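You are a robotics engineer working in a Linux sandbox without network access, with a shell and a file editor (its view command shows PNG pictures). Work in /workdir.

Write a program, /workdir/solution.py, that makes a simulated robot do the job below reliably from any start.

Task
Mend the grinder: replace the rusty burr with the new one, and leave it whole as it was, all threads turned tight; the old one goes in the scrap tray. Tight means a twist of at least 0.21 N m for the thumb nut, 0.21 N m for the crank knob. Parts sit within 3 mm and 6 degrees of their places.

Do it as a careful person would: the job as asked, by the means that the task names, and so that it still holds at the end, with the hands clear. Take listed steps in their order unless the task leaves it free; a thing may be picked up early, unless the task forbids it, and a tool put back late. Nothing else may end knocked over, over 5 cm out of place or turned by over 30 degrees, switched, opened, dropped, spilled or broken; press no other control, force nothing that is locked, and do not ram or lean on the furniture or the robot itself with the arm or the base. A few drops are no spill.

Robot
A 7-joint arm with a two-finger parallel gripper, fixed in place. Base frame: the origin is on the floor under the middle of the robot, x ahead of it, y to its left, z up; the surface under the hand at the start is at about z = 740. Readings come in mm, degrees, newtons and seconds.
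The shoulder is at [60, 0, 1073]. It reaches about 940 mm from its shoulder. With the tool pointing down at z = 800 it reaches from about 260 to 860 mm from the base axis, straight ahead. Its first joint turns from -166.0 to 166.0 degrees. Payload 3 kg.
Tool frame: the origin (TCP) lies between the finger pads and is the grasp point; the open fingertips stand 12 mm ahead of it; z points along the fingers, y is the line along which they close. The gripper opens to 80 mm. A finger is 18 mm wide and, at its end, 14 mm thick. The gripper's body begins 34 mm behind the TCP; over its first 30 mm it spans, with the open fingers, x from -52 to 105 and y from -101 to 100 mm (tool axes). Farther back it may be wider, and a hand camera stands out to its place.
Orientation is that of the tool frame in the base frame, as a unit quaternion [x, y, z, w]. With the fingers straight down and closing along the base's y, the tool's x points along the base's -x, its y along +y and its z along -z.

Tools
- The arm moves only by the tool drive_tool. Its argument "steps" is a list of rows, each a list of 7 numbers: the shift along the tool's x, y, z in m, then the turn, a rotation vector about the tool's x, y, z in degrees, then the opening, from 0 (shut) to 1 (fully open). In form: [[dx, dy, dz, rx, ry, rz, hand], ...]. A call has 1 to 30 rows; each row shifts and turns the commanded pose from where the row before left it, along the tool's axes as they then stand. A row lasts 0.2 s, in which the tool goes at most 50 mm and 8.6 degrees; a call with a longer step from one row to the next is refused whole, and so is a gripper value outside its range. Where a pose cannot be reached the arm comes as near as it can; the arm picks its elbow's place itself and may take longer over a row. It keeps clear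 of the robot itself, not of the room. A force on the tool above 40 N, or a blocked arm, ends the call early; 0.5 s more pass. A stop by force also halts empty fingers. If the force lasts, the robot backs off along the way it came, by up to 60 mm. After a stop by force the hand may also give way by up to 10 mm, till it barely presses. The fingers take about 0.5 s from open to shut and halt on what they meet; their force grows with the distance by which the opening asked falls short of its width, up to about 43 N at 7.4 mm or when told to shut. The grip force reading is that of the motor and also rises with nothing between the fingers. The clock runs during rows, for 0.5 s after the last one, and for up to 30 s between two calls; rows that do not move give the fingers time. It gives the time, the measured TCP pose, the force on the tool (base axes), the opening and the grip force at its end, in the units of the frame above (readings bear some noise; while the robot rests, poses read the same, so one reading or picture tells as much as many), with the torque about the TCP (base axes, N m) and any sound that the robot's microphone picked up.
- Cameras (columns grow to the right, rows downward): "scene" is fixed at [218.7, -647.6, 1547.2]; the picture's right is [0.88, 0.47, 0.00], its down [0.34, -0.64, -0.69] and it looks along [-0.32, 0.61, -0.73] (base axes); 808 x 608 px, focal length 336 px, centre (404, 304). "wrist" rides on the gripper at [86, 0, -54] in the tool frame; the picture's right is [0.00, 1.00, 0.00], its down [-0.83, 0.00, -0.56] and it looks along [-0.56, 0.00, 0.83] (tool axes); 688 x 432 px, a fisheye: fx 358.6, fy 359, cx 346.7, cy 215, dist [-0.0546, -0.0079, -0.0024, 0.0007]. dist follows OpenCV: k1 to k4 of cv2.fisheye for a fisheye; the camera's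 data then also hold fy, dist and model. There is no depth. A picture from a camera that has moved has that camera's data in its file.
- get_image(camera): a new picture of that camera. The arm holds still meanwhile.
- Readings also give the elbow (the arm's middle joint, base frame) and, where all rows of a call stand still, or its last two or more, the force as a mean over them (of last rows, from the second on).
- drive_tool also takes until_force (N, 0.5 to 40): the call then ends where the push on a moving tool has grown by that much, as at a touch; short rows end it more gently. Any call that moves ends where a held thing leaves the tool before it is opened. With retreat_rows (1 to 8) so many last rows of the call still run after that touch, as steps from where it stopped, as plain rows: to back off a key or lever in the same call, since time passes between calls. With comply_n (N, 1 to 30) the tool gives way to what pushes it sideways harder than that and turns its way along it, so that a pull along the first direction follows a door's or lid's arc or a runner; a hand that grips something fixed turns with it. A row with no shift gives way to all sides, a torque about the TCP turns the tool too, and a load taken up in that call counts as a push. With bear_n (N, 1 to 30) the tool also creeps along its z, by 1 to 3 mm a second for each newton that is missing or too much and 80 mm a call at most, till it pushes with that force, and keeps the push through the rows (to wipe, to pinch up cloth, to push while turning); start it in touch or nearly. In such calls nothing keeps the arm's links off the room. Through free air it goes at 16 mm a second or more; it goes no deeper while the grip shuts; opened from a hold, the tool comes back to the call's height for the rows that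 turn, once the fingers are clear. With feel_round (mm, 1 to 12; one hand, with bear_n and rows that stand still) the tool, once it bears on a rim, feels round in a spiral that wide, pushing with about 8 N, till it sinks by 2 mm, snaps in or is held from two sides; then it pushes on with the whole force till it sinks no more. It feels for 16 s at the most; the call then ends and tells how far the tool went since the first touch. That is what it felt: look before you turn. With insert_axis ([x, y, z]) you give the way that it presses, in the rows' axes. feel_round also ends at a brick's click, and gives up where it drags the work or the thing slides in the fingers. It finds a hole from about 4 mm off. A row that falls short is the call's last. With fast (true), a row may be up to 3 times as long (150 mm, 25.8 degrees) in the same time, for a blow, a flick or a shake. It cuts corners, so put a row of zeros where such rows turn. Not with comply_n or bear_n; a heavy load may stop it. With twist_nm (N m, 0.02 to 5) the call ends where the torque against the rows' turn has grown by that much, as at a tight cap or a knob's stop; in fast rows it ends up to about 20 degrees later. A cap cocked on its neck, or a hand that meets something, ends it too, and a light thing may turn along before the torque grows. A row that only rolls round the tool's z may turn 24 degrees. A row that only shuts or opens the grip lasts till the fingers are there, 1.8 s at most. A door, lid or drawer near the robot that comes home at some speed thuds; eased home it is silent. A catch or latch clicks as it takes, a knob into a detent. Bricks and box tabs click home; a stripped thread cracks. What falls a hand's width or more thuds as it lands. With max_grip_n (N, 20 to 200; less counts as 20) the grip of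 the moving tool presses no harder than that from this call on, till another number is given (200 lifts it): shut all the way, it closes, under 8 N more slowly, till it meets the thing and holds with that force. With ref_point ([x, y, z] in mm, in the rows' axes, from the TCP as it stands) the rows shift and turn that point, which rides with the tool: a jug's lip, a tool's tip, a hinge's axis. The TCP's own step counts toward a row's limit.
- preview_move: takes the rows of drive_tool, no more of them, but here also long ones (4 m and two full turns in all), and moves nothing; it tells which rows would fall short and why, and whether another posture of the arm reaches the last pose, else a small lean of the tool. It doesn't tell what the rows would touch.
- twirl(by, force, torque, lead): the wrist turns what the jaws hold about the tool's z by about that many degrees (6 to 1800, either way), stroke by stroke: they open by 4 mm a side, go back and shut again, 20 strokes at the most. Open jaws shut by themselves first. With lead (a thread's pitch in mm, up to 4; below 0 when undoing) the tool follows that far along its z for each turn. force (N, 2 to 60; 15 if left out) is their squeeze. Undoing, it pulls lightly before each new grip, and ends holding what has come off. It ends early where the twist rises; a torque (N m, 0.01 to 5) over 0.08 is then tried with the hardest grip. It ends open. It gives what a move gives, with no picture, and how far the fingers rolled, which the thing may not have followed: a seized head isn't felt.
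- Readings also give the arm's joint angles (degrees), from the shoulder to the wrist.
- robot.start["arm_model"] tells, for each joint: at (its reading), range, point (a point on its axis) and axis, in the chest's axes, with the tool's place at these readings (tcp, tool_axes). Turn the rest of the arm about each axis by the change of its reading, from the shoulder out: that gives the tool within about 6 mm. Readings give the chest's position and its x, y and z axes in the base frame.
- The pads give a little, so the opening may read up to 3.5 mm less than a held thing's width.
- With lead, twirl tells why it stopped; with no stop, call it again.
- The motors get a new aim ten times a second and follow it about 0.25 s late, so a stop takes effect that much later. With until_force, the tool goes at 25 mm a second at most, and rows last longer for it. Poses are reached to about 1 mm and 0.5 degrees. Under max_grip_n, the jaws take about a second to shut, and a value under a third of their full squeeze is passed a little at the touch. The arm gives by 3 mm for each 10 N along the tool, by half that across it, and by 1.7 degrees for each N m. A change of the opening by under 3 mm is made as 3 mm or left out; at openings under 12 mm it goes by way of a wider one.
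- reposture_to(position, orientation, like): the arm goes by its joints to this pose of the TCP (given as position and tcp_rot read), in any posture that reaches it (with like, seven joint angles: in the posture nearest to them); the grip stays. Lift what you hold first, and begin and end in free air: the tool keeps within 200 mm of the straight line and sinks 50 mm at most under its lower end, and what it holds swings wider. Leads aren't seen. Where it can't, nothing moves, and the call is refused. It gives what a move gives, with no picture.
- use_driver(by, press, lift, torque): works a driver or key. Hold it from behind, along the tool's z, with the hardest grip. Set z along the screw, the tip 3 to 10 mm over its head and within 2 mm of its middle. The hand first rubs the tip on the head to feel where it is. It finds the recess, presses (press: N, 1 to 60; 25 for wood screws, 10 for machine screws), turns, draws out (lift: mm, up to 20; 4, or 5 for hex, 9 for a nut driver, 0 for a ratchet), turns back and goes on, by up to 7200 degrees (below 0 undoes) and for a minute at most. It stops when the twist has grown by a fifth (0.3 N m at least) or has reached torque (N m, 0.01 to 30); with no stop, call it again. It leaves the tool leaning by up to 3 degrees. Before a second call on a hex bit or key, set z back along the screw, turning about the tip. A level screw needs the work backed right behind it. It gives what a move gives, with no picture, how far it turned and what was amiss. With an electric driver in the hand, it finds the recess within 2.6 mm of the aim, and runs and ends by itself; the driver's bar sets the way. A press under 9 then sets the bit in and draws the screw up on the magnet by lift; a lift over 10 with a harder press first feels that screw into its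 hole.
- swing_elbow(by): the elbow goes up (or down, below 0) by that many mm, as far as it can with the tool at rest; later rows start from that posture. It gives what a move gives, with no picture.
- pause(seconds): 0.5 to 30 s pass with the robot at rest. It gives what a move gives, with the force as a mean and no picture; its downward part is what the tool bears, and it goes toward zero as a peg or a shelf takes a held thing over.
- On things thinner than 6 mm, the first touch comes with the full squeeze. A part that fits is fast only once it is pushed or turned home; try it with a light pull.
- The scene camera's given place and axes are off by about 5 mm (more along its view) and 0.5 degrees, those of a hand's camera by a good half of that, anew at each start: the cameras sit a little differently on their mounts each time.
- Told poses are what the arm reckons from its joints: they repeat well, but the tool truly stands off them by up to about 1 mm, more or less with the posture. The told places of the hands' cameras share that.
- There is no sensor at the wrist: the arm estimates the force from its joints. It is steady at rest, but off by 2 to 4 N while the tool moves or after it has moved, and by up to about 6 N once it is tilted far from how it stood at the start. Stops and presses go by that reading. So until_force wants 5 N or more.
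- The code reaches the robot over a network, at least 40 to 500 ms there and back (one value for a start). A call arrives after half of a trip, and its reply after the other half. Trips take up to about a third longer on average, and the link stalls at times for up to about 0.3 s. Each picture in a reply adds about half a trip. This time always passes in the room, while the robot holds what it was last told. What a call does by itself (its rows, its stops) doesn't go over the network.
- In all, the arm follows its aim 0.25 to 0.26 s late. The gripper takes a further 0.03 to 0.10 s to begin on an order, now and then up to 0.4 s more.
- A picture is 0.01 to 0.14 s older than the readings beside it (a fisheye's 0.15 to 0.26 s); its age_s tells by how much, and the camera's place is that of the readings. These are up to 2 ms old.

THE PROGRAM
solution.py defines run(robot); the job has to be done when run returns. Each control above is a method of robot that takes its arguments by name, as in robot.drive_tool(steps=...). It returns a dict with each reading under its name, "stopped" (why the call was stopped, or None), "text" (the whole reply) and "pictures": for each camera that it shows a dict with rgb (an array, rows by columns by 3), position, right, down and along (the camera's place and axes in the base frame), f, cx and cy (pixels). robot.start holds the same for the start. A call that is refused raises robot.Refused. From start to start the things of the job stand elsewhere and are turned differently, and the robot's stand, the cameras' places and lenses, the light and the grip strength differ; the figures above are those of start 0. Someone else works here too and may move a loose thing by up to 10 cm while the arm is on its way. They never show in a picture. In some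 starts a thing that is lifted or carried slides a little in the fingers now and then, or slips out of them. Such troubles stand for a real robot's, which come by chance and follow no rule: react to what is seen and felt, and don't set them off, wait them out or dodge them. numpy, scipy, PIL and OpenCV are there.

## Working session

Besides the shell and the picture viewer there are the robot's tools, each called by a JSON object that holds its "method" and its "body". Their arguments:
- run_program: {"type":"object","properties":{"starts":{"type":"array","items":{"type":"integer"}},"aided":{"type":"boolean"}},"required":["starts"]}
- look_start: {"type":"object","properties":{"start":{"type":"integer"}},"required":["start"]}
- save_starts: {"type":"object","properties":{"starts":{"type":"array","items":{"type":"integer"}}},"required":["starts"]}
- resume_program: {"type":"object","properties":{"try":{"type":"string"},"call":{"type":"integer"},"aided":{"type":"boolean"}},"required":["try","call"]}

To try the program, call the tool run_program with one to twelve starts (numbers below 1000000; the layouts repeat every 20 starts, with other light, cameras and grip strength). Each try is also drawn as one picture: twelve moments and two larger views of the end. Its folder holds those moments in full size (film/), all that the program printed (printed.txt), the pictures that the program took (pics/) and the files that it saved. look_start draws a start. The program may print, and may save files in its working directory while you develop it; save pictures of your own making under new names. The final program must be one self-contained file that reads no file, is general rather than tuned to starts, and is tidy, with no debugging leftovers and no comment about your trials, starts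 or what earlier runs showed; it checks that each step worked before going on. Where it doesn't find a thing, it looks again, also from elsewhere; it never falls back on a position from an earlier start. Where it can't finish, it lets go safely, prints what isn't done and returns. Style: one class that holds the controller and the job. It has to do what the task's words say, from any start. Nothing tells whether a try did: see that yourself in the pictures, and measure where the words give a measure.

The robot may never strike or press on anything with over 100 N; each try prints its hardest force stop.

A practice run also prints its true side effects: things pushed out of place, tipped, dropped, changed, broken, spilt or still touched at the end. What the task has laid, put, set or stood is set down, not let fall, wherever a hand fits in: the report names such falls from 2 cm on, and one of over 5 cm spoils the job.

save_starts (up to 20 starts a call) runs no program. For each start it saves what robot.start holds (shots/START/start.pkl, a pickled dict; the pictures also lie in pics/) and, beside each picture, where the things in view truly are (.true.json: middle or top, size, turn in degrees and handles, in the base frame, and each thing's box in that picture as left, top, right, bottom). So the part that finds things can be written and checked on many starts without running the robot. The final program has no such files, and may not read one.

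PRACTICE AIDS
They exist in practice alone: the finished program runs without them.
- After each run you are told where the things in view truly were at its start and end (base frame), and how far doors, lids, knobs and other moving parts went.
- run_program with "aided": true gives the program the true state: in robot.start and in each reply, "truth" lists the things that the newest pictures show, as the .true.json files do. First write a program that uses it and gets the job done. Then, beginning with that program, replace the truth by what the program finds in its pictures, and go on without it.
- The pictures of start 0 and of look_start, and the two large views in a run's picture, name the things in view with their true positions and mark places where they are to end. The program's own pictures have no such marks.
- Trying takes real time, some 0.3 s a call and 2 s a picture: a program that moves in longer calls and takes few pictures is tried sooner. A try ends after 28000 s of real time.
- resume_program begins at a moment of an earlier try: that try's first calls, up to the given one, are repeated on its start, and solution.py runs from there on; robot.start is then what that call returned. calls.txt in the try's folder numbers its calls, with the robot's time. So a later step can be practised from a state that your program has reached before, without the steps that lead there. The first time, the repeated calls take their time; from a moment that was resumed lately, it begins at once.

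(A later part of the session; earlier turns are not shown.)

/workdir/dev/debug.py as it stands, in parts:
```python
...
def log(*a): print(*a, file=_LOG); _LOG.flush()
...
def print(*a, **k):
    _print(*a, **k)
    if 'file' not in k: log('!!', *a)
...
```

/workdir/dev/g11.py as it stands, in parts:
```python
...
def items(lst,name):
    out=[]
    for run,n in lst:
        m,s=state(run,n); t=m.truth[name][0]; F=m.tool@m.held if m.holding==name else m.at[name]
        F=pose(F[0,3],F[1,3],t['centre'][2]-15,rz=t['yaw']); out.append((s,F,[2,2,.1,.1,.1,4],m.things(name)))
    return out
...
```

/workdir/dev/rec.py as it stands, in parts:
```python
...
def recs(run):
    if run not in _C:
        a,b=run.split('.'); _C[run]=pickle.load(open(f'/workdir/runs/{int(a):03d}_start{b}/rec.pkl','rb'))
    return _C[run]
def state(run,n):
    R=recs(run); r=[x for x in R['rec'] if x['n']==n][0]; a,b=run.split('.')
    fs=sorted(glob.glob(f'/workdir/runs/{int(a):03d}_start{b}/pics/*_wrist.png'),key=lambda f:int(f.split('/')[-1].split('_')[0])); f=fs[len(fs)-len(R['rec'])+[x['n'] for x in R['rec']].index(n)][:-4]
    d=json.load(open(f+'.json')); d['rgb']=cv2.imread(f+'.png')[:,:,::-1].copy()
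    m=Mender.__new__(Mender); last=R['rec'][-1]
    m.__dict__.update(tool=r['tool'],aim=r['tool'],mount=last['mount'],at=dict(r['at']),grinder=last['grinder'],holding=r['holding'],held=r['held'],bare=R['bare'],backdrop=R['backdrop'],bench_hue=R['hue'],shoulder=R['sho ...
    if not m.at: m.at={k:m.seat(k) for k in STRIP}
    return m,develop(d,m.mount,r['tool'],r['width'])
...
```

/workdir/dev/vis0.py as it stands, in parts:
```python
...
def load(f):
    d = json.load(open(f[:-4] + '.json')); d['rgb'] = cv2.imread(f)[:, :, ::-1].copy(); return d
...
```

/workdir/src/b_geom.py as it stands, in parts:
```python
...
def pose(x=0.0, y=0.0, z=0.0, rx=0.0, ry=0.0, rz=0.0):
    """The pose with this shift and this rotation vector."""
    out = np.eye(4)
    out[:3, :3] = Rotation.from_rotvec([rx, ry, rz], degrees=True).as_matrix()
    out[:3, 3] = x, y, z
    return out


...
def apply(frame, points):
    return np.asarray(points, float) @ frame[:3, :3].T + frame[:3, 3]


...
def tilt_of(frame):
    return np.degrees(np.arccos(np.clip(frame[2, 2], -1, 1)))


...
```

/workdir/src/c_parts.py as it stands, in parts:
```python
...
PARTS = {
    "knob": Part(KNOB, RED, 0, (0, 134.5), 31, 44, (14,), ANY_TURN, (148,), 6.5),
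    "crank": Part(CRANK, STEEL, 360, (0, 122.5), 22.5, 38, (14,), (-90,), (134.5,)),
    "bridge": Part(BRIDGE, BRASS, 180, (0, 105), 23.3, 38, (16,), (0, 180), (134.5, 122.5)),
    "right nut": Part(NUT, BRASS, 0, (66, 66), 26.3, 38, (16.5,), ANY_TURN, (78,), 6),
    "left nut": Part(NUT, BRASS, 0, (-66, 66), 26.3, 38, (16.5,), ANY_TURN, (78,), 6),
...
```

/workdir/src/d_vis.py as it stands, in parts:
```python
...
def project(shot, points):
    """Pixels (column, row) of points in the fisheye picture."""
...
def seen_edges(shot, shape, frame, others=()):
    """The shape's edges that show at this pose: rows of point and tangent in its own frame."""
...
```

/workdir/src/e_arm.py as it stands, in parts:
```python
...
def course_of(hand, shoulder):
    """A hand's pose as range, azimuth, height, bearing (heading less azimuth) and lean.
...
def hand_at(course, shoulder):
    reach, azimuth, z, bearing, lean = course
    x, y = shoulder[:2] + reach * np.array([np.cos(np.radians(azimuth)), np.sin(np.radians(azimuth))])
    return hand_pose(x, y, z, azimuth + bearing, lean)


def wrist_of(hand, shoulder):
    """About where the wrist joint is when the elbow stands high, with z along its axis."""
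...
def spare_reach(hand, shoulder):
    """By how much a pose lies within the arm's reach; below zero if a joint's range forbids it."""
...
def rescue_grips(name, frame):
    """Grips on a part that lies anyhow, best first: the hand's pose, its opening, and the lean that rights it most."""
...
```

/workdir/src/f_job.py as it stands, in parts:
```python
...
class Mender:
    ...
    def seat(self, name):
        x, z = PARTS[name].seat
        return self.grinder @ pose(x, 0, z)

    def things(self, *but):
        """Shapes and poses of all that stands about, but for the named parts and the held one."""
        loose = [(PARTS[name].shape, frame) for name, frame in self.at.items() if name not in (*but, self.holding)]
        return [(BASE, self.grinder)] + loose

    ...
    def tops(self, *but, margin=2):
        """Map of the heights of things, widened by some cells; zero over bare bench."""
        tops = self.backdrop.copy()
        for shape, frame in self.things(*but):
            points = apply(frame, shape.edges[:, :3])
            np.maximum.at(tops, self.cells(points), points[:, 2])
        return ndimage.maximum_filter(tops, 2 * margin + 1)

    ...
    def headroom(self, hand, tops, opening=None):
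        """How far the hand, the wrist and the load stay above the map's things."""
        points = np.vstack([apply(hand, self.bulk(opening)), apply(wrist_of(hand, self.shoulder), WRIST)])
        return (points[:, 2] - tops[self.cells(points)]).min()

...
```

```bash
cd /workdir && cat > /tmp/a.py <<'E'
exec(open('/workdir/dev/rec.py').read())
R=recs('42.93')
for n in (382,395):
    m,s=state('42.93',n)
    name='left nut'
    F=m.at[name]; print(F[:3,3], tilt_of(F), F[:3,2])
    m.opening=40
    maps = [np.maximum(m.tops(name, margin=margin), m.grinder[2, 3]) for margin in (2, 1, 0)]
    for (hand, opening, lean) in rescue_grips(name, F)[:14]:
        print(course_of(hand,m.shoulder).round(), round(opening), lean, round(spare_reach(hand,m.shoulder)), round(m.headroom(hand,maps[0],opening)))
E
python3 /tmp/a.py; awk '$1>=355 && $1<=376' runs/042_start93/joints.txt; python3 -c "
import pickle;d=pickle.load(open('/workdir/shots/0/start.pkl','rb'));print(d['arm_model'])"
```

```text
[-104.14  517.58  753.55] 90.15309578835311 [-0.96 -0.28 -0.  ]
[544. 109. 757.  87. -25.] 40 52 186 1
[544. 109. 757.  87. -12.] 40 52 174 2
[544. 109. 760.  87. -25.] 40 52 186 4
[544. 109. 757. 267.  38.] 40 -25 204 0
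[544. 109. 757.  87.   0.] 40 52 168 4
[544. 109. 760.  87. -12.] 40 52 173 5
[544. 109. 763.  87. -25.] 40 52 185 7
[544. 109. 757. 267.  25.] 40 -25 186 1
[544. 109. 760. 267.  38.] 40 -25 203 3
[544. 109. 760.  87.   0.] 40 52 168 7
[544. 109. 757.  87.  12.] 40 52 170 2
[544. 109. 763.  87. -12.] 40 52 173 8
[544. 109. 757. 267.  12.] 40 -25 174 2
[544. 109. 760. 267.  25.] 40 -25 186 4
[-103.84  517.31  753.37] 90.21682985687569 [-0.96 -0.27 -0.  ]
[543. 109. 757.  87. -25.] 40 52 187 1
[543. 109. 757.  87. -12.] 40 52 174 2
[543. 109. 760.  87. -25.] 40 52 186 4
[543. 109. 757. 267.  38.] 40 -25 204 0
[543. 109. 757.  87.   0.] 40 52 168 4
[543. 109. 760.  87. -12.] 40 52 173 5
[543. 109. 763.  87. -25.] 40 52 185 7
[543. 109. 757. 267.  25.] 40 -25 187 1
[543. 109. 760. 267.  38.] 40 -25 203 3
[543. 109. 760.  87.   0.] 40 52 168 7
[543. 109. 763.  87. -12.] 40 52 173 8
[543. 109. 757.  87.  12.] 40 52 170 2
[543. 109. 757. 267.  12.] 40 -25 174 2
[543. 109. 760. 267.  25.] 40 -25 186 4
356 drive_tool [ 60.  31.  25. 106. -17.  47.  -9.] [ 143.  215. 1304.] [140. 638. 893.] [0.0, 0.5, -0.5] 38.1
358 drive_tool [ 80.  29.   3. 106.  -2.  46. 101.] [  94.  222. 1310.] [139. 638. 892.] [1.5, -0.5, 0.3] 38.1
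360 drive_tool [ 85.  31.  -6. 119. -43.   8.  62.] [  87.  233. 1301.] [140. 634. 837.] [0.6, -0.7, 0.2] 38.1
361 drive_tool [ 89.  37. -10. 117. -46.   4.  66.] [  80.  253. 1278.] [141. 634. 800.] [0.0, -0.6, 0.6] 38.1
362 drive_tool [ 91.  41. -13. 115. -46.   2.  69.] [  74.  269. 1258.] [141. 634. 772.] [-0.5, 0.5, 2.2] 38.1
363 drive_tool [ 91.  41. -13. 115. -46.   2.  69.] [  74.  269. 1258.] [141. 634. 772.] [-0.6, 0.4, 2.2] 38.1
364 drive_tool [ 91.  41. -13. 115. -46.   2.  69.] [  73.  269. 1258.] [141. 634. 772.] [-0.5, 0.4, 2.2] 24.4
365 drive_tool [ 89.  38. -11. 117. -46.   4.  67.] [  78.  258. 1272.] [141. 634. 792.] [0.8, -0.4, -1.8] 24.4
366 drive_tool [ 54.  42.  34. 105.  29.  64.  50.] [ 178.  237. 1264.] [ -1. 584. 861.] [0.6, 0.9, -0.5] 24.4
367 drive_tool [ 60.  45.  35. 117.  35.  47.  44.] [ 154.  260. 1247.] [-101.  518.  780.] [-1.6, -0.9, 0.6] 24.4
368 drive_tool [ 61.  48.  34. 115.  34.  46.  43.] [ 155.  269. 1232.] [-101.  519.  758.] [0.1, 0.4, 1.9] 24.4
369 drive_tool [ 61.  48.  34. 115.  34.  46.  43.] [ 155.  269. 1232.] [-101.  519.  759.] [0.0, 0.4, 2.4] 37.4
370 drive_tool [ 74.  26.  32. 128. -25.  33.   3.] [  73.  203. 1328.] [-106.  518.  840.] [0.0, -0.1, 0.2] 37.4
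371 drive_tool [  54.   36.   53.  126.  -46.   41. -109.] [ 140.  220. 1301.] [-107.  517.  841.] [0.9, -0.7, -0.3] 37.4
373 drive_tool [ 73.  26.  34. 127. -26.  33.  -2.] [  75.  204. 1327.] [-107.  518.  840.] [-0.1, -0.4, -0.2] 37.4
375 drive_tool [ 95.  22.  13. 128.  -9.  31. 106.] [  26.  190. 1337.] [-107.  517.  840.] [-0.6, 0.2, -0.1] 37.4
{'at': [67.09, -6.05, 1.31, 119.19, 0.03, 66.91, 68.25], 'range': [[-164.0, 164.0], [-99.0, 99.0], [-164.0, 164.0], [6.0, 174.0], [-164.0, 164.0], [-33.0, 179.0], [-209.0, 119.0]], 'point': [[60.0, 0.0, 0.0], [60.0, 0.0, 0.0], [47.0, -30.7, 314.2], [77.2, 45.6, 322.9], [219.4, 404.0, 247.8], [219.4, 404.0, 247.8], [252.0, 485.6, 140.7]], 'axis': [[0.0, 0.0, 1.0], [-0.9211, 0.3893, 0.0], [-0.041, -0.097, 0.9944], [-0.9297, 0.3683, -0.0024], [0.3395, 0.8545, -0.3931], [-0.9296, 0.3685, -0.0018], [0.0013, -0.0017, -1.0]], 'slides': [False, False, False, False, False, False, False], 'tcp': [252.1, 485.4, 40.7], 'tool_axes': [[-1.0, -0.0022, -0.0013], [-0.0022, 1.0, -0.0017], [0.0013, -0.0017, -1.0]]}
```

```bash
cd /workdir && cat > dev/g40.py <<'E'
exec(open('/workdir/dev/rec.py').read())
import re
d=pickle.load(open('/workdir/shots/0/start.pkl','rb')); A=d['arm_model']
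def fk(q):
    T=np.eye(4)
    for a,p,ax,v in zip(A['at'],A['point'],A['axis'],q):
        T=T@pose(*p)@pose(0,0,0,*(np.array(ax)*(v-a)))@pose(*-np.array(p))
    H=np.eye(4); H[:3,:3]=np.array(A['tool_axes']).T; H[:3,3]=A['tcp']
    return pose(z=1073)@T@H
sh=np.array([60,0,1073.])
def j7(H):
    w=wrist_of(H,sh); a=H[:3,:3].T@w[:3,1]
    return np.degrees(np.arctan2(-a[1],a[0]))
rows=[]
for f in glob.glob('/workdir/runs/04[0-9]_start*/joints.txt')+glob.glob('/workdir/runs/03[3-9]_start*/joints.txt'):
    for l in open(f):
        m=re.match(r'(\d+) (\w+) \[(.*?)\]',l); q=np.array(m.group(3).split(),float)
        if q[6]>100 or q[6]<-185:
            H=fk(q); c=course_of(H,sh); rows.append((f.split('/')[-2],int(m.group(1)),q,c,(j7(H)+225)%360-225))
print(len(rows))
rows.sort(key=lambda r:r[4]); seen=set()
for r in rows:
    k=(round(r[4]/4),round(r[3][4]/10))
    if k in seen: continue
    seen.add(k); print(r[0],r[1],r[2],r[3].round(),round(r[4]))
for b,l in ((87,-25),(87,-12),(70,0),(70,20),(70,-20),(375,20),(375,-20),(60,35),(10,55),(140,55)):
    print(b,l,[round((j7(hand_at([r,90,757,b,l],sh))+225)%360-225) for r in (420,544,700)])
E
python3 dev/g40.py
```

```text
722
033_start66 230 [  17.   83.   48.   45.  -51.   52. -187.] [835.  38. 779. 379.  16.] -205
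033_start66 229 [  17.   84.   47.   45.  -51.   52. -187.] [828.  38. 761. 380.  14.] -205
033_start74 309 [  11.   11.    8.  154.   -6.   15. -192.] [409.  20. 812. 376.   0.] -196
033_start76 293 [  22.   -4.   17.  156.    2.   28. -189.] [401.  39. 885. 368.  -0.] -187
042_start97 298 [  14.   13.   -3.  151.    3.   16. -187.] [425.  10. 809. 365.   0.] -185
042_start92 9 [  73.   18.  -47.  113.   16.   55. -191.] [599.  29. 998. 360.   1.] -180
042_start87 577 [ 45.  27.  17. 128. -18.  26. 102.] [545.  64. 807.  91.  -0.] 90
042_start90 765 [ 55.  32.  15. 120. -16.  30. 101.] [577.  71. 798.  90.  -0.] 90
042_start82 125 [ 41.  36.  10. 107.  -9.  38. 101.] [636.  51. 820.  85.   0.] 95
042_start88 441 [ 37.  29.   4. 119.  -4.  32. 101.] [587.  41. 821.  82.  -0.] 98
042_start93 379 [123.   0.  -9. 116. -21.  69. 108.] [ 541.  108. 1090.   87.  -20.] 102
033_start74 447 [ 48.  35.  -3. 108.   3.  37. 101.] [634.  45. 821.  77.   0.] 103
033_start69 669 [ 65.  23.  12. 117.  -7.  41. 111.] [596.  77. 887.  74.  -0.] 106
042_start86 564 [ 40.  32.   0.  93.  -0.  56. 110.] [684.  40. 936.  70.  -0.] 110
033_start74 549 [ 40.  28.  -0. 107.   0.  45. 114.] [639.  40. 893.  66.  -0.] 114
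042_start93 403 [127.  23. -15. 126. -20.  36. 116.] [545. 109. 842.  85. -18.] 114
042_start82 553 [ 61.  29. -18. 108.  12.  45. 111.] [634.  44. 889.  61.  -0.] 119
033_start76 541 [ 58.  36. -11.  94.   8.  50. 118.] [690.  49. 896.  57.   0.] 123
040_start40 1114 [102.  44. -38. 114.   5.  40. 111.] [575.  60. 785.  75. -25.] 128
040_start40 1113 [ 99.  41. -36. 114.  -1.  42. 115.] [575.  59. 800.  75. -26.] 128
87 -25 [133, 123, 116]
87 -12 [116, 109, 105]
70 0 [110, 110, 110]
70 20 [65, 79, 88]
70 -20 [-223, 131, 125]
375 20 [101, -214, -205]
375 -20 [-189, -191, -192]
60 35 [41, 62, 77]
10 55 [3, 9, 23]
140 55 [18, 22, 27]
```

```bash
cd /workdir && grep -n 'seat\|!!\|survey mount\|on_grinder\|twists' runs/042_start90/log.txt | cut -c1-200; grep -h ' seat ' runs/042_start*/log.txt | awk '{print}' | grep -v start90 | sed 's/^ *#[0-9]* seat //' | sort | awk '{k=$1; if($2=="nut"||$2=="burr"){k=$1" "$2;v=$3}else v=$2; a[k]=a[k]" "v} END{for(k in a) print k, a[k]}'
```

```text
4:survey mount [-2.37  0.81  2.31 -0.21  0.27 -0.09] [513.96 373.79 740.39   0.     0.   -44.87] 
46:!! Trouble: the left nut slipped out of the fingers.
92:  #252 seat new burr 0.67 [-0.   0.7 -0.  -0.3 -0.7 -0. ] 
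105:  #272 seat ring 0.88 [ 0.4  0.7  0.1 -0.4  0.8  0. ] 
118:  #292 seat hopper 0.67 [ 0.4  0.2  0.2  0.4  0.1 -0.6] 
131:  #349 seat left nut 0.81 [-1.3  0.8  1.9 -0.1 -0.9  0. ] 
144:  #395 seat right nut 0.79 [ 0.7 -0.5  1.5  0.1  0.7  0. ] 
147:  #415 seat right nut 0.82 [ 1.4  1.   2.2 -0.6  0.6 -0. ] 
148:!! Trouble: the right nut does not sit right.
150:  on_grinder right nut True [0.8  0.81] [68. -0. 66.] 
152:  #443 seat right nut 0.83 [ 1.5  1.   2.4 -0.7  0.8 -0. ] 
153:!! Trouble: the right nut does not sit right.
155:  on_grinder right nut True [0.82 0.83] [68. -0. 66.] 
157:  #471 seat right nut 0.82 [ 1.3  0.8  2.3 -0.7  0.7 -0. ] 
158:  twists right nut 5*(-0.13) 6*(-0.11) 5*(-0.29) 7*(-0.28) 7*(-0.09)
161:  #490 seat left nut 0.83 [-0.4  0.1  1.4 -0.1 -0.7  0. ] 
162:  twists left nut 47*(-0.18) 2*(-0.43) 3*(-0.36) 5*(-0.33) 7*(-0.24)
165:  #508 seat right nut 0.80 [ 1.5  0.8  2.4 -0.4  0.7  0. ] 
166:!! Trouble: the right nut does not sit right.
168:  on_grinder right nut True [0.8  0.81] [68. -0. 66.] 
170:  #536 seat right nut 0.82 [ 1.5  0.8  2.4 -0.6  0.6 -0. ] 
171:!! Trouble: the right nut does not sit right.
173:  on_grinder right nut True [0.83 0.83] [68. -0. 66.] 
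175:  #564 seat right nut 0.82 [ 1.6  0.8  2.5 -0.5  0.7  0. ] 
176:!! Trouble: the right nut does not sit right.
178:  on_grinder right nut True [0.82 0.82] [68.  0. 66.] 
180:  #592 seat right nut 0.79 [ 1.4  0.7  2.2 -0.4  0.9  0. ] 
181:  twists right nut 4*(-0.16) 3*(-0.17) 4*(-0.04) 4*(0.09) 3*(-0.08)
196:  #614 seat bridge 0.74 [1.9 0.6 1.7 0.1 0.9 0.6] 
209:  #635 seat crank 0.77 [ 0.7  0.2  1.1 -3.  -0.3  0.1] 
222:  #664 seat knob 0.69 [-0.6  0.6  1.6  0.3  0.7  0. ] 
225:  #690 seat knob 0.64 [-1.7 -0.8  2.1 -1.4  1.6 -0. ] 
226:!! Trouble: the knob does not sit right.
228:  on_grinder knob True [0.67 0.67 0.67 0.67 0.66 0.66 0.64 0.66] [  1.  -0. 135.] 
230:  #720 seat knob 0.66 [-1.9 -0.9  2.6 -1.8  1.2  0. ] 
231:!! Trouble: the knob does not sit right.
233:  on_grinder knob True [0.65 0.65 0.65 0.65 0.65 0.63 0.65 0.65] [  1.   0. 135.] 
235:  #750 seat knob 0.65 [-1.2 -0.5  1.7 -0.3  1.  -0. ] 
236:  twists knob 5*(-0.29) 6*(-0.36) 6*(-0.34) 8*(-0.43) 9*(-0.38)
246:  #777 seat hopper 0.51 [ 0.7 -0.1  0.   0.1  0.2 -0.3] 
247:  #777 seat left nut 0.73 [-0.2  0.2  3.1  0.  -1.   0. ] 
248:!! Trouble: the left nut does not sit right.
249:  #783 seat hopper 0.53 [ 0.6 -0.2 -0.   0.   0.2 -0.6] 
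250:  #783 seat left nut 0.69 [-0.4  0.   3.  -0.1 -1.1 -0. ] 
251:!! Trouble: the left nut does not sit right.
252:  #789 seat hopper 0.54 [ 0.4 -0.  -0.1  0.2  0.4 -0.3] 
253:  #789 seat left nut 0.72 [-0.3  0.3  2.7 -0.1 -1.2 -0. ] 
254:  #789 seat right nut 0.75 [ 0.6  0.1  2.2 -0.1  1.4  0. ] 
255:  #789 seat bridge 0.64 [ 0.9  0.4  1.2 -0.2 -0.4 -0.9] 
256:  #789 seat crank 0.56 [ 0.9 -0.2 -0.9  0.8 -0.8 -1.2] 
257:  #789 seat knob 0.78 [ 0.3  0.4 -0.1  0.5 -1.   0. ] 
258:!! The grinder is mended.
left nut  0.69 0.71 0.72 0.72 0.73 0.74 0.74 0.75 0.75 0.77 0.77 0.78 0.79 0.79 0.79 0.81 0.81 0.82 0.82 0.82 0.83 0.83 0.83 0.83 0.83 0.83 0.83 0.83 0.84 0.84 0.85 0.85 0.85 0.85 0.86
hopper  0.51 0.53 0.53 0.54 0.54 0.54 0.55 0.55 0.55 0.56 0.57 0.58 0.58 0.67 0.69 0.72 0.72 0.74 0.75 0.75 0.76 0.76 0.76 0.78 0.78
ring  0.88 0.92 0.92 0.93 0.93 0.93 0.94 0.94 0.94 0.94 0.95 0.95
new burr  0.63 0.65 0.67 0.68 0.69 0.70 0.71 0.71 0.72 0.73 0.73 0.74
right nut  0.72 0.75 0.76 0.77 0.78 0.79 0.79 0.79 0.79 0.79 0.79 0.80 0.80 0.80 0.80 0.80 0.80 0.81 0.81 0.81 0.81 0.81 0.81 0.82 0.82 0.82 0.82 0.82 0.82 0.82 0.83 0.83 0.83 0.84 0.84 0.84 0.84 0.84 0.84 0.84 0.85 0.85 0.85 0.86 0.86 0.86 0.86 0.86 0.86
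knob  0.64 0.65 0.65 0.66 0.69 0.69 0.69 0.69 0.69 0.69 0.70 0.70 0.71 0.71 0.72 0.72 0.73 0.74 0.74 0.74 0.75 0.76 0.77 0.77 0.77 0.78 0.78 0.79 0.79 0.80 0.80 0.80 0.81 0.81 0.81
crank  0.56 0.59 0.60 0.60 0.61 0.61 0.62 0.63 0.63 0.64 0.64 0.67 0.67 0.74 0.75 0.75 0.76 0.77 0.77 0.77 0.77 0.78
bridge  0.64 0.67 0.72 0.74 0.75 0.75 0.76 0.76 0.76 0.77 0.77 0.77 0.77 0.77 0.77 0.79 0.79 0.79 0.80 0.82 0.83 0.83
```

```bash
cd /workdir && for d in runs/042_start*; do echo $d $(grep 'survey mount' $d/log.txt | cut -c13-); python3 - <<E
import re,numpy as np
o={}
for l in open('$d/log.txt'):
    m=re.match(r'\s*#(\d+) seat (.*?) (\d\.\d\d) \[(.*?)\]',l)
    if m: o.setdefault(m.group(2),[]).append(np.array(m.group(4).split(),float))
print('   ',' | '.join('%s xy%.1f z%.1f..%.1f'%(k[:6],np.hypot(*np.array(v)[:,:2].T).max(),np.array(v)[:,2].min(),np.array(v)[:,2].max()) for k,v in o.items() if k not in('ring','new burr')))
E
done; cat runs/042_start90/printed.txt | tail -5; ls shots | head -50
```

```text
runs/042_start80 [-2.04 0.69 2.66 0.06 0.24 -0.09] [550.55 409.06 739.69 0. 0. -44.93]
    hopper xy0.6 z0.0..0.1 | left n xy0.9 z1.0..1.4 | right  xy0.6 z0.8..1.7 | bridge xy0.7 z0.8..1.0 | crank xy0.8 z-0.7..0.8 | knob xy1.2 z-0.1..1.2
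runs/042_start82 [ 0.46 1.7 3.38 -0.27 0.36 0.08] [514.69 444.03 740.43 0. 0. -44.97]
    hopper xy0.8 z-0.1..0.1 | left n xy0.8 z0.8..1.9 | right  xy0.5 z0.8..1.7 | bridge xy0.4 z0.6..0.6 | crank xy1.2 z-0.8..0.6 | knob xy1.7 z-0.3..1.5
runs/042_start86 [-3.14 -1.77 3.03 -0.04 0.22 0.01] [585.33 444.18 740.35 0. 0. -44.83]
    hopper xy0.8 z-0.0..0.2 | left n xy0.6 z0.7..1.1 | right  xy0.8 z0.7..1.4 | bridge xy0.5 z1.0..1.1 | crank xy1.4 z-0.8..1.7 | knob xy1.1 z-0.0..2.0
runs/042_start87 [ 1.62 2.66 2.51 -0.01 0.25 -0.03] [549.69 408.85 740.1 0. 0. -45.02]
    hopper xy0.4 z-0.1..0.1 | left n xy0.7 z1.4..2.0 | right  xy1.0 z1.7..2.1 | bridge xy1.1 z0.2..0.9 | crank xy0.9 z-0.9..1.4 | knob xy1.2 z-0.2..1.2
runs/042_start88 [-1.19 -0.23 1.81 0.37 0.2 0.13] [551.21 337.86 740.36 0. 0. -45.16]
    hopper xy0.5 z-0.2..-0.0 | left n xy0.8 z1.0..1.7 | right  xy1.0 z0.3..1.4 | bridge xy1.2 z0.2..1.2 | crank xy0.7 z-1.2..1.1 | knob xy1.8 z-0.4..1.3
runs/042_start90 [-2.37 0.81 2.31 -0.21 0.27 -0.09] [513.96 373.79 740.39 0. 0. -44.87]
    hopper xy0.7 z-0.1..0.2 | left n xy1.5 z1.4..3.1 | right  xy1.8 z1.5..2.5 | bridge xy2.0 z1.2..1.7 | crank xy0.9 z-0.9..1.1 | knob xy2.1 z-0.1..2.6
runs/042_start91 [-0.69 0.83 1.03 0.12 0.23 -0.26] [514.93 373.28 740.07 0. 0. -44.88]
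    hopper xy0.9 z0.0..0.1 | left n xy0.4 z0.7..1.0 | right  xy0.6 z0.9..1.2 | bridge xy0.9 z0.7..0.8 | crank xy1.3 z-0.8..1.3 | knob xy1.5 z0.1..2.0
runs/042_start92 [-1.98 0.57 2.18 -0.01 -0.03 -0.1 ] [586.23 302.09 740.62 0. 0. -44.92]
    hopper xy0.8 z-0.1..0.1 | left n xy0.7 z0.8..1.0 | right  xy0.5 z0.6..1.2 | bridge xy0.3 z0.3..1.0 | crank xy1.2 z-1.3..1.2 | knob xy2.1 z-0.2..1.4
runs/042_start93 [ 2.93 -1.35 -2.1 0.18 0.06 -0.43] [199.81 678.1 740.02 0. 0. -0.03]
    hopper xy1.2 z0.1..0.1
runs/042_start95 [ 1.23 -0.06 4.12 0.35 0.05 0.13] [515.33 372.77 739.79 0. 0. -44.9 ]
    hopper xy0.6 z-0.1..-0.0 | left n xy0.8 z0.6..1.2 | right  xy0.7 z0.6..1.3 | bridge xy0.5 z0.2..0.9 | crank xy1.4 z-1.1..1.9 | knob xy1.3 z-0.3..0.6
runs/042_start97 [-1.68 -1.16 -3.8 -0.4 0.13 0.28] [ 577.49 -100.27 739.91 -0. -0. -90.25]
    hopper xy1.2 z-0.0..0.2 | left n xy0.3 z0.8..1.2 | right  xy0.9 z0.8..1.2 | bridge xy0.8 z0.3..0.5 | crank xy0.6 z-0.9..1.4 | knob xy1.3 z0.1..1.4
runs/042_start98 [ 1.02 1.2 5.89 -0.15 -0.12 -0.46] [620.9 478.73 741.06 0. 0. -45.35]
    hopper xy0.5 z-0.1..0.2 | left n xy1.1 z1.0..1.5 | right  xy1.7 z0.9..1.8 | bridge xy0.7 z0.8..1.1 | crank xy0.3 z-1.3..0.1 | knob xy2.0 z-0.3..1.6
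Trouble: the knob does not sit right.
Trouble: the knob does not sit right.
Trouble: the left nut does not sit right.
Trouble: the left nut does not sit right.
The grinder is mended.
0
1
10
11
12
13
14
15
16
17
18
19
2
3
4
5
6
7
8
9
```

```bash
cd /workdir && cat dev/bundle.py | head -60; cat > /tmp/a.py <<'E'
exec(open('/workdir/dev/rec.py').read())
ims=[]
for run,n,name in (('42.90',415,'right nut'),('42.90',777,'left nut')):
    m,s=state(run,n)
    im=cv2.resize(s.rgb,None,fx=4,fy=4,interpolation=cv2.INTER_CUBIC).clip(0,255).astype(np.uint8)
    F=m.seat(name); e=seen_edges(s,PARTS[name].shape,F,m.things(name)); p=project(s,apply(F,e[:,:3]))*4+1.5
    for q in p: cv2.circle(im,tuple(int(v) for v in q),1,(0,0,255),-1)
    c=p.mean(0).astype(int); ims.append(im[c[1]-250:c[1]+250,c[0]-300:c[0]+300])
cv2.imwrite('dev/a.png',np.hstack(ims)[:,:,::-1])
E
python3 /tmp/a.py
```

```text
exec(open('dev/core.py').read())
import pickle, time
def tagged(solids, bores=(), step=1.5, plain=()):
    body = Shape([*solids, *plain], bores, None)
    up = np.array([0.0, 0.0, 1.0]); around = np.radians(np.arange(7.5, 360, 15))[:, None, None]
    rows = []; names={}
    def gid(n): return names.setdefault(n,len(names))
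    for s in [*solids, *bores]:
        for z in (s.z0, s.z1):
            points, normals = outline(s, z, step)
            filled = in_shape(body, points + 0.3 * (np.cos(around) * normals + np.sin(around) * up)).mean(0)
            crease = (abs(filled - 0.5) > 0.05) & (abs(filled - 0.5) < 0.45)
            if s.is_round: g=np.full(len(points),gid('rim r%.1f z%.1f @%g,%g'%(s.a if z==s.z0 else s.b,z,abs(s.x),abs(s.y))))
            else: g=np.where(normals[:,0]!=0,gid('x %.1f z%.1f @%g,%g'%(s.a,z,abs(s.x),abs(s.y))),gid('y %.1f z%.1f @%g,%g'%(s.b,z,abs(s.x),abs(s.y))))
            rows.append(np.c_[points, np.cross(up, normals), 0 * normals, g, normals, np.tile(np.sign([s.x,s.y]),(len(g),1))][crease])
    for s in (s for s in solids if s.is_round):
        slope = (s.b - s.a) / (s.z1 - s.z0)
        for z in np.arange(s.z0 + step / 2, s.z1, step):
            points, normals = outline(s, z, (s.a + slope * (z - s.z0)) / 8)
            bare = ~in_shape(body, points + 0.3 * normals)
            g=np.full(len(points),gid('wall r%.1f-%.1f z%.1f-%.1f @%g,%g'%(s.a,s.b,s.z0,s.z1,abs(s.x),abs(s.y))))
            rows.append(np.c_[points, up + slope * normals, normals - slope * up, g, normals, np.tile(np.sign([s.x,s.y]),(len(g),1))][bare])
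    return body._replace(edges=np.vstack(rows)), list(names)
def seen_full(shot, shape, frame):
    edges = shape.edges
    rays = apply(np.linalg.inv(frame), shot.camera[:3, 3]) - edges[:, :3]
    edges = edges[abs((rays * edges[:, 6:9]).sum(1)) < 0.063 * np.linalg.norm(rays, axis=1)]
    edges = edges[pick_pixels(shot.room, project(shot, apply(frame, edges[:, :3])))]
    return edges[~hidden(shot, apply(frame, edges[:, :3] + 0.2 * edges[:, 6:9]), shape, frame)]
STARTS=(0,1,3,4,5,9,11,13,16,17,18,19)
def dataset(st):
    D,T=pickle.load(open(f'runs/015_start{st}/D.pkl','rb'))
    S={}
    for k,(pic,p,R,q) in D.items():
        tool=np.eye(4); tool[:3,:3]=R; tool[:3,3]=p; S[k]=develop(pic,np.eye(4),tool,80)
    return S,T,pose(*T['grinder hopper']['centre'][:2],740,rz=T['grinder hopper']['yaw'])
def mounted(s,m): return s._replace(camera=s.camera@pose(*m))
def calib(shots,shape,G,reaches=(8,6,4,2.5,2)):
    x=np.zeros(10)
    fr=lambda x: G@pose(*x[6:9],rz=x[9])
    for i,reach in enumerate(reaches):
        if i in(0,2): E=[seen_full(mounted(s,x[:6]),shape,fr(x)) for s in shots]
        M=[match_edges(mounted(s,x[:6]),e[:,:6],fr(x),reach) for s,e in zip(shots,E)]
        f=lambda x: np.concatenate([x/[3,3,3,.4,.4,.4,9,9,9,5]]+[misfit(mounted(s,x[:6]),m,fr(x),reach) for s,m in zip(shots,M)])
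        x=least_squares(f,x,method='lm').x
    return x,fr(x),E,M
def bundle(shape,names,tags,starts=STARTS,prior=3):
    n=len(names); H=np.zeros((4*n,4*n)); b=np.zeros(4*n); W=np.zeros(n); N=np.zeros(n); Q=np.zeros(n); out={}
    for st in starts:
        S,T,G=dataset(st); shots=[S[t] for t in tags]
        x,F,E,M=calib(shots,shape,G); out[st]=(x,F)
        A=[];B=[];R=[]
        for s,e,m in zip(shots,E,M):
            err=lambda mx,fr,d=0: ((project(mounted(s,mx),apply(fr,e[:,:3]+d))-m[1])*m[2]).sum(1)
            r=err(x[:6],F); w=np.sqrt(m[3]/(1+(r/0.7)**2))
            a=[(err(x[:6]+0.01*np.eye(6)[i],F)-r)/0.01 for i in range(6)]+[(err(x[:6],F@pose(*0.01*np.eye(6)[i]))-r)/0.01 for i in(0,1,2,5)]
            g=e[:,9].astype(int); Bm=np.zeros((len(e),4*n)); k=np.arange(len(e))
            for j,d in enumerate((e[:,10:13],np.array([0,0,1.]),e[:,13:14]*[1,0,0],e[:,14:15]*[0,1,0])): Bm[k,4*g+j]=(err(x[:6],F,0.01*d)-r)/0.01
            A.append(np.array(a).T*w[:,None]);B.append(Bm*w[:,None]);R.append(r*w)
            np.add.at(W,g,w*w); np.add.at(N,g,1); np.add.at(Q,g,(r*w)**2)
```

View /workdir/dev/a.png

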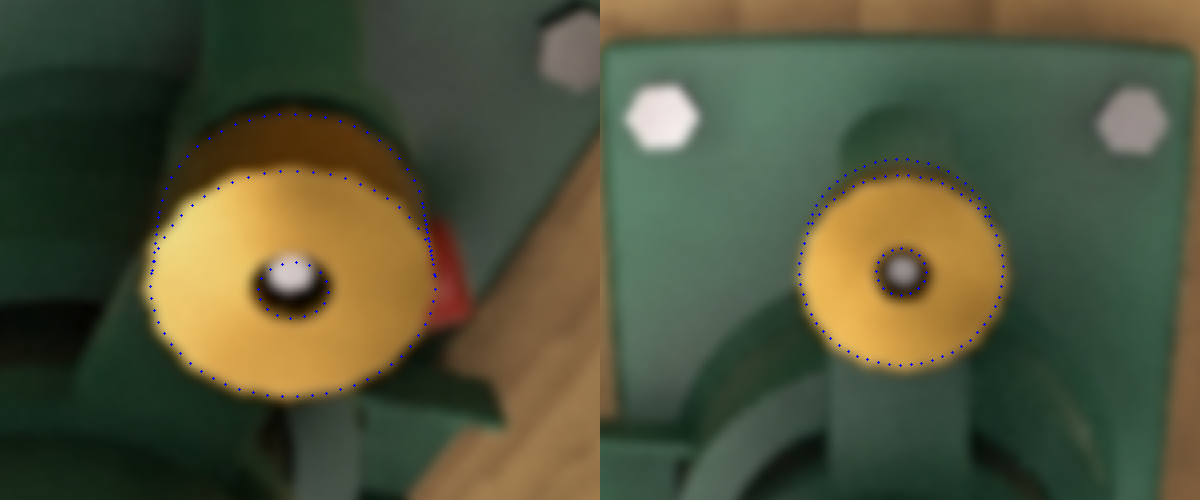

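```bash
cd /workdir && grep -n -A48 'put_on knob' runs/042_start80/log.txt | cut -c1-160; for k in 82 86 87 88 90 91 92 95 97 98; do grep -A14 'put_on knob' runs/042_start$k/log.txt | grep press | tail -2 | tr '\n' ' '; echo; done
```

```text
188:== persist put_on knob #498 t=1240 cpu=40
189-  #500 confirm knob True [0.75 0.75 0.75] [  22. -159.   -0.] 
190-  #502 press 0.4 [ 0.07 -0.3 ] [-0.4, -0.8, 0.1] 
191-  #504 confirm knob True [0.73 0.73 0.64] [  21. -159.    0.] 
192-  #506 closed 31.2 35.7 [483.  36. 754. 185.  -0.] [ 28.  28.   6. 138. -11.  14.   3.]
193-  #508 hold [-0.  -0.4 -0.3  0. ] 0.63 w 31.2 
194-  #510 press -0.1 [ 0.14 -0.  ] [-0.2, 1.5, 1.3] foot 151.9
195-  #511 hold [ 0.  -0.1  0.4  0. ] 0.62 w 31.2 
196-  #512 press -0.3 [-0.53  0.34] [-0.5, 0.2, 0.9] foot 150.2
197-  #513 press 0.6 [-0.33  0.24] [-0.5, -0.4, 2.4] foot 145.6
198-  #514 press 1.5 [-0.33  0.14] [-1.4, -1.2, 5.3] foot 145.5
199-  #515 press 6.6 [-0.23 -0.16] [-4.5, -3.9, 14.5] foot 145.1
200-!! Trouble: the knob does not come to rest at the right height.
201-== recover knob #515 t=1267 cpu=42
202-  #516 STOPPED stopped in row 2: the force on the tool changed by as much as was asked; the commanded pose now lies on the row's line, as far along as the t
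203-  #516 press -18.7 [-0.43 -0.66] [-0.5, 0.0, 1.1] foot 139.8
204-  #517 press 0.2 [0.23 0.39] [-1.1, -2.6, -0.6] foot 143.0
205-  #518 press -0.4 [0.07 0.34] [-1.5, 0.1, -0.1] foot 158.1
206-  #520 hold [-0.1  0.3 -1.2  0. ] 0.64 w 31.2 
207-  #522 hold [-0.   0.  -0.2  0. ] 0.68 w 31.2 
208-  #524 press 2.8 [0.37 0.63] [-0.7, -0.5, 3.5] foot 0.8
209-  #527 confirm knob True [0.8 0.8 0.8] [  20. -159.   -0.] 
210-  #529 confirm knob True [0.74 0.74 0.74] [  20. -159.    0.] 
211-  #531 press 0.4 [0.42 0.36] [-0.6, -0.8, 0.5] 
212-  #533 confirm knob True [0.69 0.69 0.67] [  20. -159.    0.] 
213-  #535 closed 31.2 37.9 [483.  36. 754.  95.  -0.] [ 35.  28.   1. 138.  -2.  14.  86.]
214-  #537 hold [-0.1 -0.1 -0.2  0. ] 0.63 w 31.2 
215-  #539 press 0.0 [-0.17  0.06] [-0.4, 0.3, 0.6] foot 152.0
216-  #540 hold [ 0.  -0.   0.3  0. ] 0.63 w 31.2 
217-  #541 press -0.2 [-0.08 -0.21] [-0.4, 0.4, 0.4] foot 150.3
218-  #542 press -0.6 [-0.08 -0.21] [-0.8, -0.7, 0.5] foot 144.4
219-  #543 press -0.8 [-0.08 -0.21] [-1.0, -1.0, 0.6] foot 143.2
220-  #544 press 2.3 [-0.28 -0.11] [-3.5, -2.6, 5.5] foot 140.8
221-  #556 seat knob 0.69 [-1.  -0.   1.2  0.2  0.9 -0. ] 
222-== persist tighten knob #556 t=1366 cpu=44
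223-  #560 press 0.1 [-0.17 -0.03] [-0.7, 0.2, 0.9] 
224-  #582 seat knob 0.71 [-1.2 -0.1  0.6  0.6  0.5 -0. ] 
225-  twists knob 60(-0.07) 60(-0.05) 60(0.07) 60(0.12) 17*(-0.02) 18*(-0.34) 21*(-0.21) 24*(-0.34) 26*(-0.31)
226-== persist scrap rusty burr #582 t=1430 cpu=44
227-  #586 confirm rusty burr False [0.02 0.03 0.02 0.02 0.03 0.06 0.06 0.06 0.06] [260.  40.  -0.] 
228-!! Trouble: the rusty burr is not where it was.
229-== recover rusty burr #586 t=1443 cpu=45
230-== hunt rusty burr #587 t=1445 cpu=45
231-  spot rusty burr True [0.91 0.91 0.89 0.75 0.74 0.68] 
232-  #601 confirm rusty burr True [0.79 0.8  0.8  0.79 0.79 0.8  0.8  0.8  0.8 ] [325.  80.  -0.] 
233-  #603 press -0.8 [-0.02  0.56] [-0.5, -0.6, 1.1] 
234-  #605 confirm rusty burr True [0.79 0.79 0.8  0.79 0.79 0.8  0.79 0.79 0.77] [324.  80.   0.] 
235-  #607 closed 23.0 37.7 [813.  17. 771. 359.  10.] [   4.   73.   24.   53.  -30.   49. -168.]
236-  #612 hold [-0.1 -0.6 -0.4  0. ] 0.79 w 23.0 
  #534 press 2.3 [0.48 0.05] [-1.3, -1.3, 4.0] foot 140.8   #550 press -0.1 [ 0.1  -0.06] [1.6, 0.7, 0.1]  
  #553 press 2.9 [-0.46  0.48] [-2.1, -3.4, 7.4] foot 141.4   #569 press 0.1 [ 0.35 -0.07] [0.4, -1.0, 1.8]  
  #526 press 2.7 [0.18 0.01] [-1.8, -1.2, 3.6] foot 141.2   #542 press 0.1 [ 0.2 -0.4] [-0.1, -0.6, -0.7]  
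  #535 press 2.0 [-0.05  0.15] [-2.7, 0.0, 4.6] foot 140.5   #551 press 0.3 [ 0.49 -0.13] [-0.2, 0.8, 0.7]  
  #652 press 3.2 [0.05 0.14] [-0.9, -2.2, 6.3] foot 141.7   #668 press 0.5 [ 0.13 -0.08] [0.3, -0.4, 1.1]  
  #511 press 2.4 [-0.11  0.05] [-2.3, -1.2, 7.2] foot 140.9   #527 press 0.1 [-0.    0.39] [-2.0, -0.1, 1.0]  
  #558 press 2.4 [-0.06  0.39] [-1.8, 0.6, 3.4] foot 140.9   #574 press -0.0 [-0.03  0.04] [-1.4, 1.4, -0.2]  
  #533 press 1.8 [ 0.01 -0.  ] [-2.4, -1.4, 5.5] foot 140.3   #549 press -0.1 [0.16 0.09] [-1.8, -0.5, 0.7]  
  #551 press 2.8 [ 0.27 -0.02] [-2.5, 1.5, 6.1] foot 141.3   #567 press 0.2 [ 0.34 -0.  ] [-0.4, 0.9, -0.4]  
  #562 press 2.7 [-0.15  0.9 ] [-1.8, 0.8, 4.1] foot 141.2   #578 press 0.4 [-0.4  -0.02] [0.3, 0.7, -0.3]  
```

```bash
cd /workdir && cat dev/ed.py dev/resume.py dev/drop.py dev/mk.sh; grep -n 'spare_reach' src/*.py
```

```text
import re
def sub(f,a,b,n=1):
    f='/workdir/src/'+f+'.py' if '/' not in f else f
    s=open(f).read(); assert s.count(a)>=1 and (n==0 or s.count(a)==n),(f,s.count(a),a[:60]); open(f,'w').write(s.replace(a,b))
def put(f,code,old=None,after=None):
    """replace (or add) a def by name"""
    f='/workdir/src/'+f+'.py'; s=open(f).read(); code=code.strip('\n')
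    def where(name):
        m=re.search(r'^( *)def %s\('%name,s,re.M); ind=m.group(1)
        e=re.compile(r'\n+(?= {0,%d}\S)|\n*\Z'%len(ind)).search(s,m.end()); return m.start(),e.start(),ind
    if after:
        a,b,ind=where(after); s=s[:b]+('\n\n' if ind else '\n\n\n')+code+s[b:]
    else:
        a,b,ind=where(old or re.search(r'def (\w+)\(',code).group(1))
        s=s[:a]+code+s[b:] if code else s[:a].rstrip('\n')+s[b:]
    open(f,'w').write(s)

def resumed(robot, run, n):
    R = pickle.load(open('/workdir/runs/%s/rec.pkl' % run, 'rb')); r = [x for x in R['rec'] if x['n'] <= n][-1]
    m = Mender.__new__(Mender); m.robot = _Spy(robot); m.robot.n = n; m.note(robot.start); _truth(robot.start)
    m.__dict__.update(cramped=False, aim=m.tool, mount=r['mount'], at=dict(r['at']), grinder=r['grinder'], holding=r['holding'], held=r['held'], bare=R['bare'], backdrop=R['backdrop'], bench_hue=R['hue'], shoulder=R['shoulder'])
    m.opening = 0 if m.holding else robot.start['width']
    m.mounted = {k for k, F in m.at.items() if k != 'tray' and np.linalg.norm((F - m.seat(k))[:2, 3]) < 10}
    return m
def tr(m, name):
    ts = _TRUTH.get(_TN.get(name, name), [])
    if not ts: return None
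    t = min(ts, key=lambda t: np.linalg.norm(m.seat(name)[:3, 3] - t['centre'])); return apply(np.linalg.inv(m.grinder), t['centre']).round(1), t['yaw'], t['tilt']
def toss(m, name, x, y, z, lean=55, pick=-25):
    """development test: lets a part fall from a tilted hand, then runs the recovery"""
    log('#### toss', name, x, y, z, lean)
    try:
        part = PARTS[name]
        turns = (90, 270) if name == 'bridge' else (0, 180) if name == 'crank' else (90, 270) if name == 'hopper' else ANY_TURN
        for turn in turns:
            p = apply(m.at[name], FALLS[name].waist); p[2] = max(p[2], m.grinder[2, 3] + (15.5 if name == 'bridge' else 17))
            hand = hand_pose(*p, yaw_of(m.at[name]) + turn, pick if name != 'bridge' else -5) @ pose(z=2 * (name == 'bridge'))
            op = 74 if name == 'bridge' else part.opening
            if spare_reach(hand, m.shoulder) > 5 and m.headroom(hand, m.tops(name), op) > 1: break
        else: return log('no toss grip')
        m.opening = op; m.travel(m.with_headroom(raised(hand, 45))); m.lower_to(hand); m.jaws(0, max_grip_n=GRIP)
        m.holding, m.held = name, np.linalg.inv(m.tool) @ m.at[name]
        m.move(line(m.aim, raised(m.aim, 20), 8))
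        c = course_of(m.over_grinder(x, y, z, 0), m.shoulder)
        m.travel(m.with_headroom(hand_at([*c[:3], 90, lean], m.shoulder)))
        m.let_go(); m.jaws(80); m.robot.pause(seconds=2)
    except Exception: return log(traceback.format_exc()[-100:])
    for _ in range(1):
        try: m.recover(name); break
        except (RuntimeError, m.robot.Refused) as e: log('!!', e)
    log('#### result', name, _err(name, m.at[name]))
def finish(m):
    pickle.dump(dict(rec=_REC, bare=m.bare, backdrop=m.backdrop, hue=m.bench_hue, shoulder=m.shoulder), open('rec.pkl', 'wb'))
def drop(m, name, x, y, z, yaw=0):
    """development test: lets a part fall onto the grinder, then recovers it"""
    log('#### drop', name, x, y, z, yaw, 'cpu %.0f' % time.process_time())
    try:
        m.fetch(name); seat = m.seat(name)
        hand = m.seated_hand(name, seat); top = raised(hand, m.clear_height(name) - seat[2, 3])
        m.travel(top)
        goal = seat @ pose(x, y, z - PARTS[name].seat[1], rz=yaw) @ np.linalg.inv(seat) @ hand
        m.move(line(m.aim, at_height(goal, m.aim[2, 3]))); m.move(line(m.aim, goal, 12))
        m.let_go(); m.jaws(80); m.robot.pause(seconds=2)
    except Exception: log(traceback.format_exc()[-200:])
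    ok = m.attempt(m.recover, name) and m.attempt(m.take_off, name) or m.attempt(m.recover, name) and m.attempt(m.take_off, name)
    log('#### result', name, ok, _err(name, m.at[name]), tr(m, name))
    return ok
cd /workdir; cat src/[a-f]_*.py > solution.py; [ "$1" = final ] || cat dev/debug.py $1 >> solution.py; python3 -m py_compile solution.py; rm -rf __pycache__; wc -l solution.py
src/e_arm.py:39:def spare_reach(hand, shoulder):
src/f_job.py:400:        return min(hands, key=lambda h: (spare_reach(h, self.shoulder) < 0, max(shift @ pad_axes(h)[:3, 0], 9)))
src/f_job.py:407:        rooms = [min(spare_reach(hand, self.shoulder), self.headroom(hand, tops, part.opening), 15) for hand in hands]
src/f_job.py:414:        if tilt_of(hand) > 175 and spare_reach(view @ pose(x=-45), self.shoulder) > 15:
src/f_job.py:490:                    and min(spare_reach(h, self.shoulder) for h in hands) > 55
src/f_job.py:726:            if spare_reach(hand, self.shoulder) > 5 and self.headroom(hand, tops, PARTS[self.holding].opening) > 4:
src/f_job.py:779:            if spare_reach(hand, self.shoulder) > 10 and self.headroom(hand, tops, opening) > 0:
```

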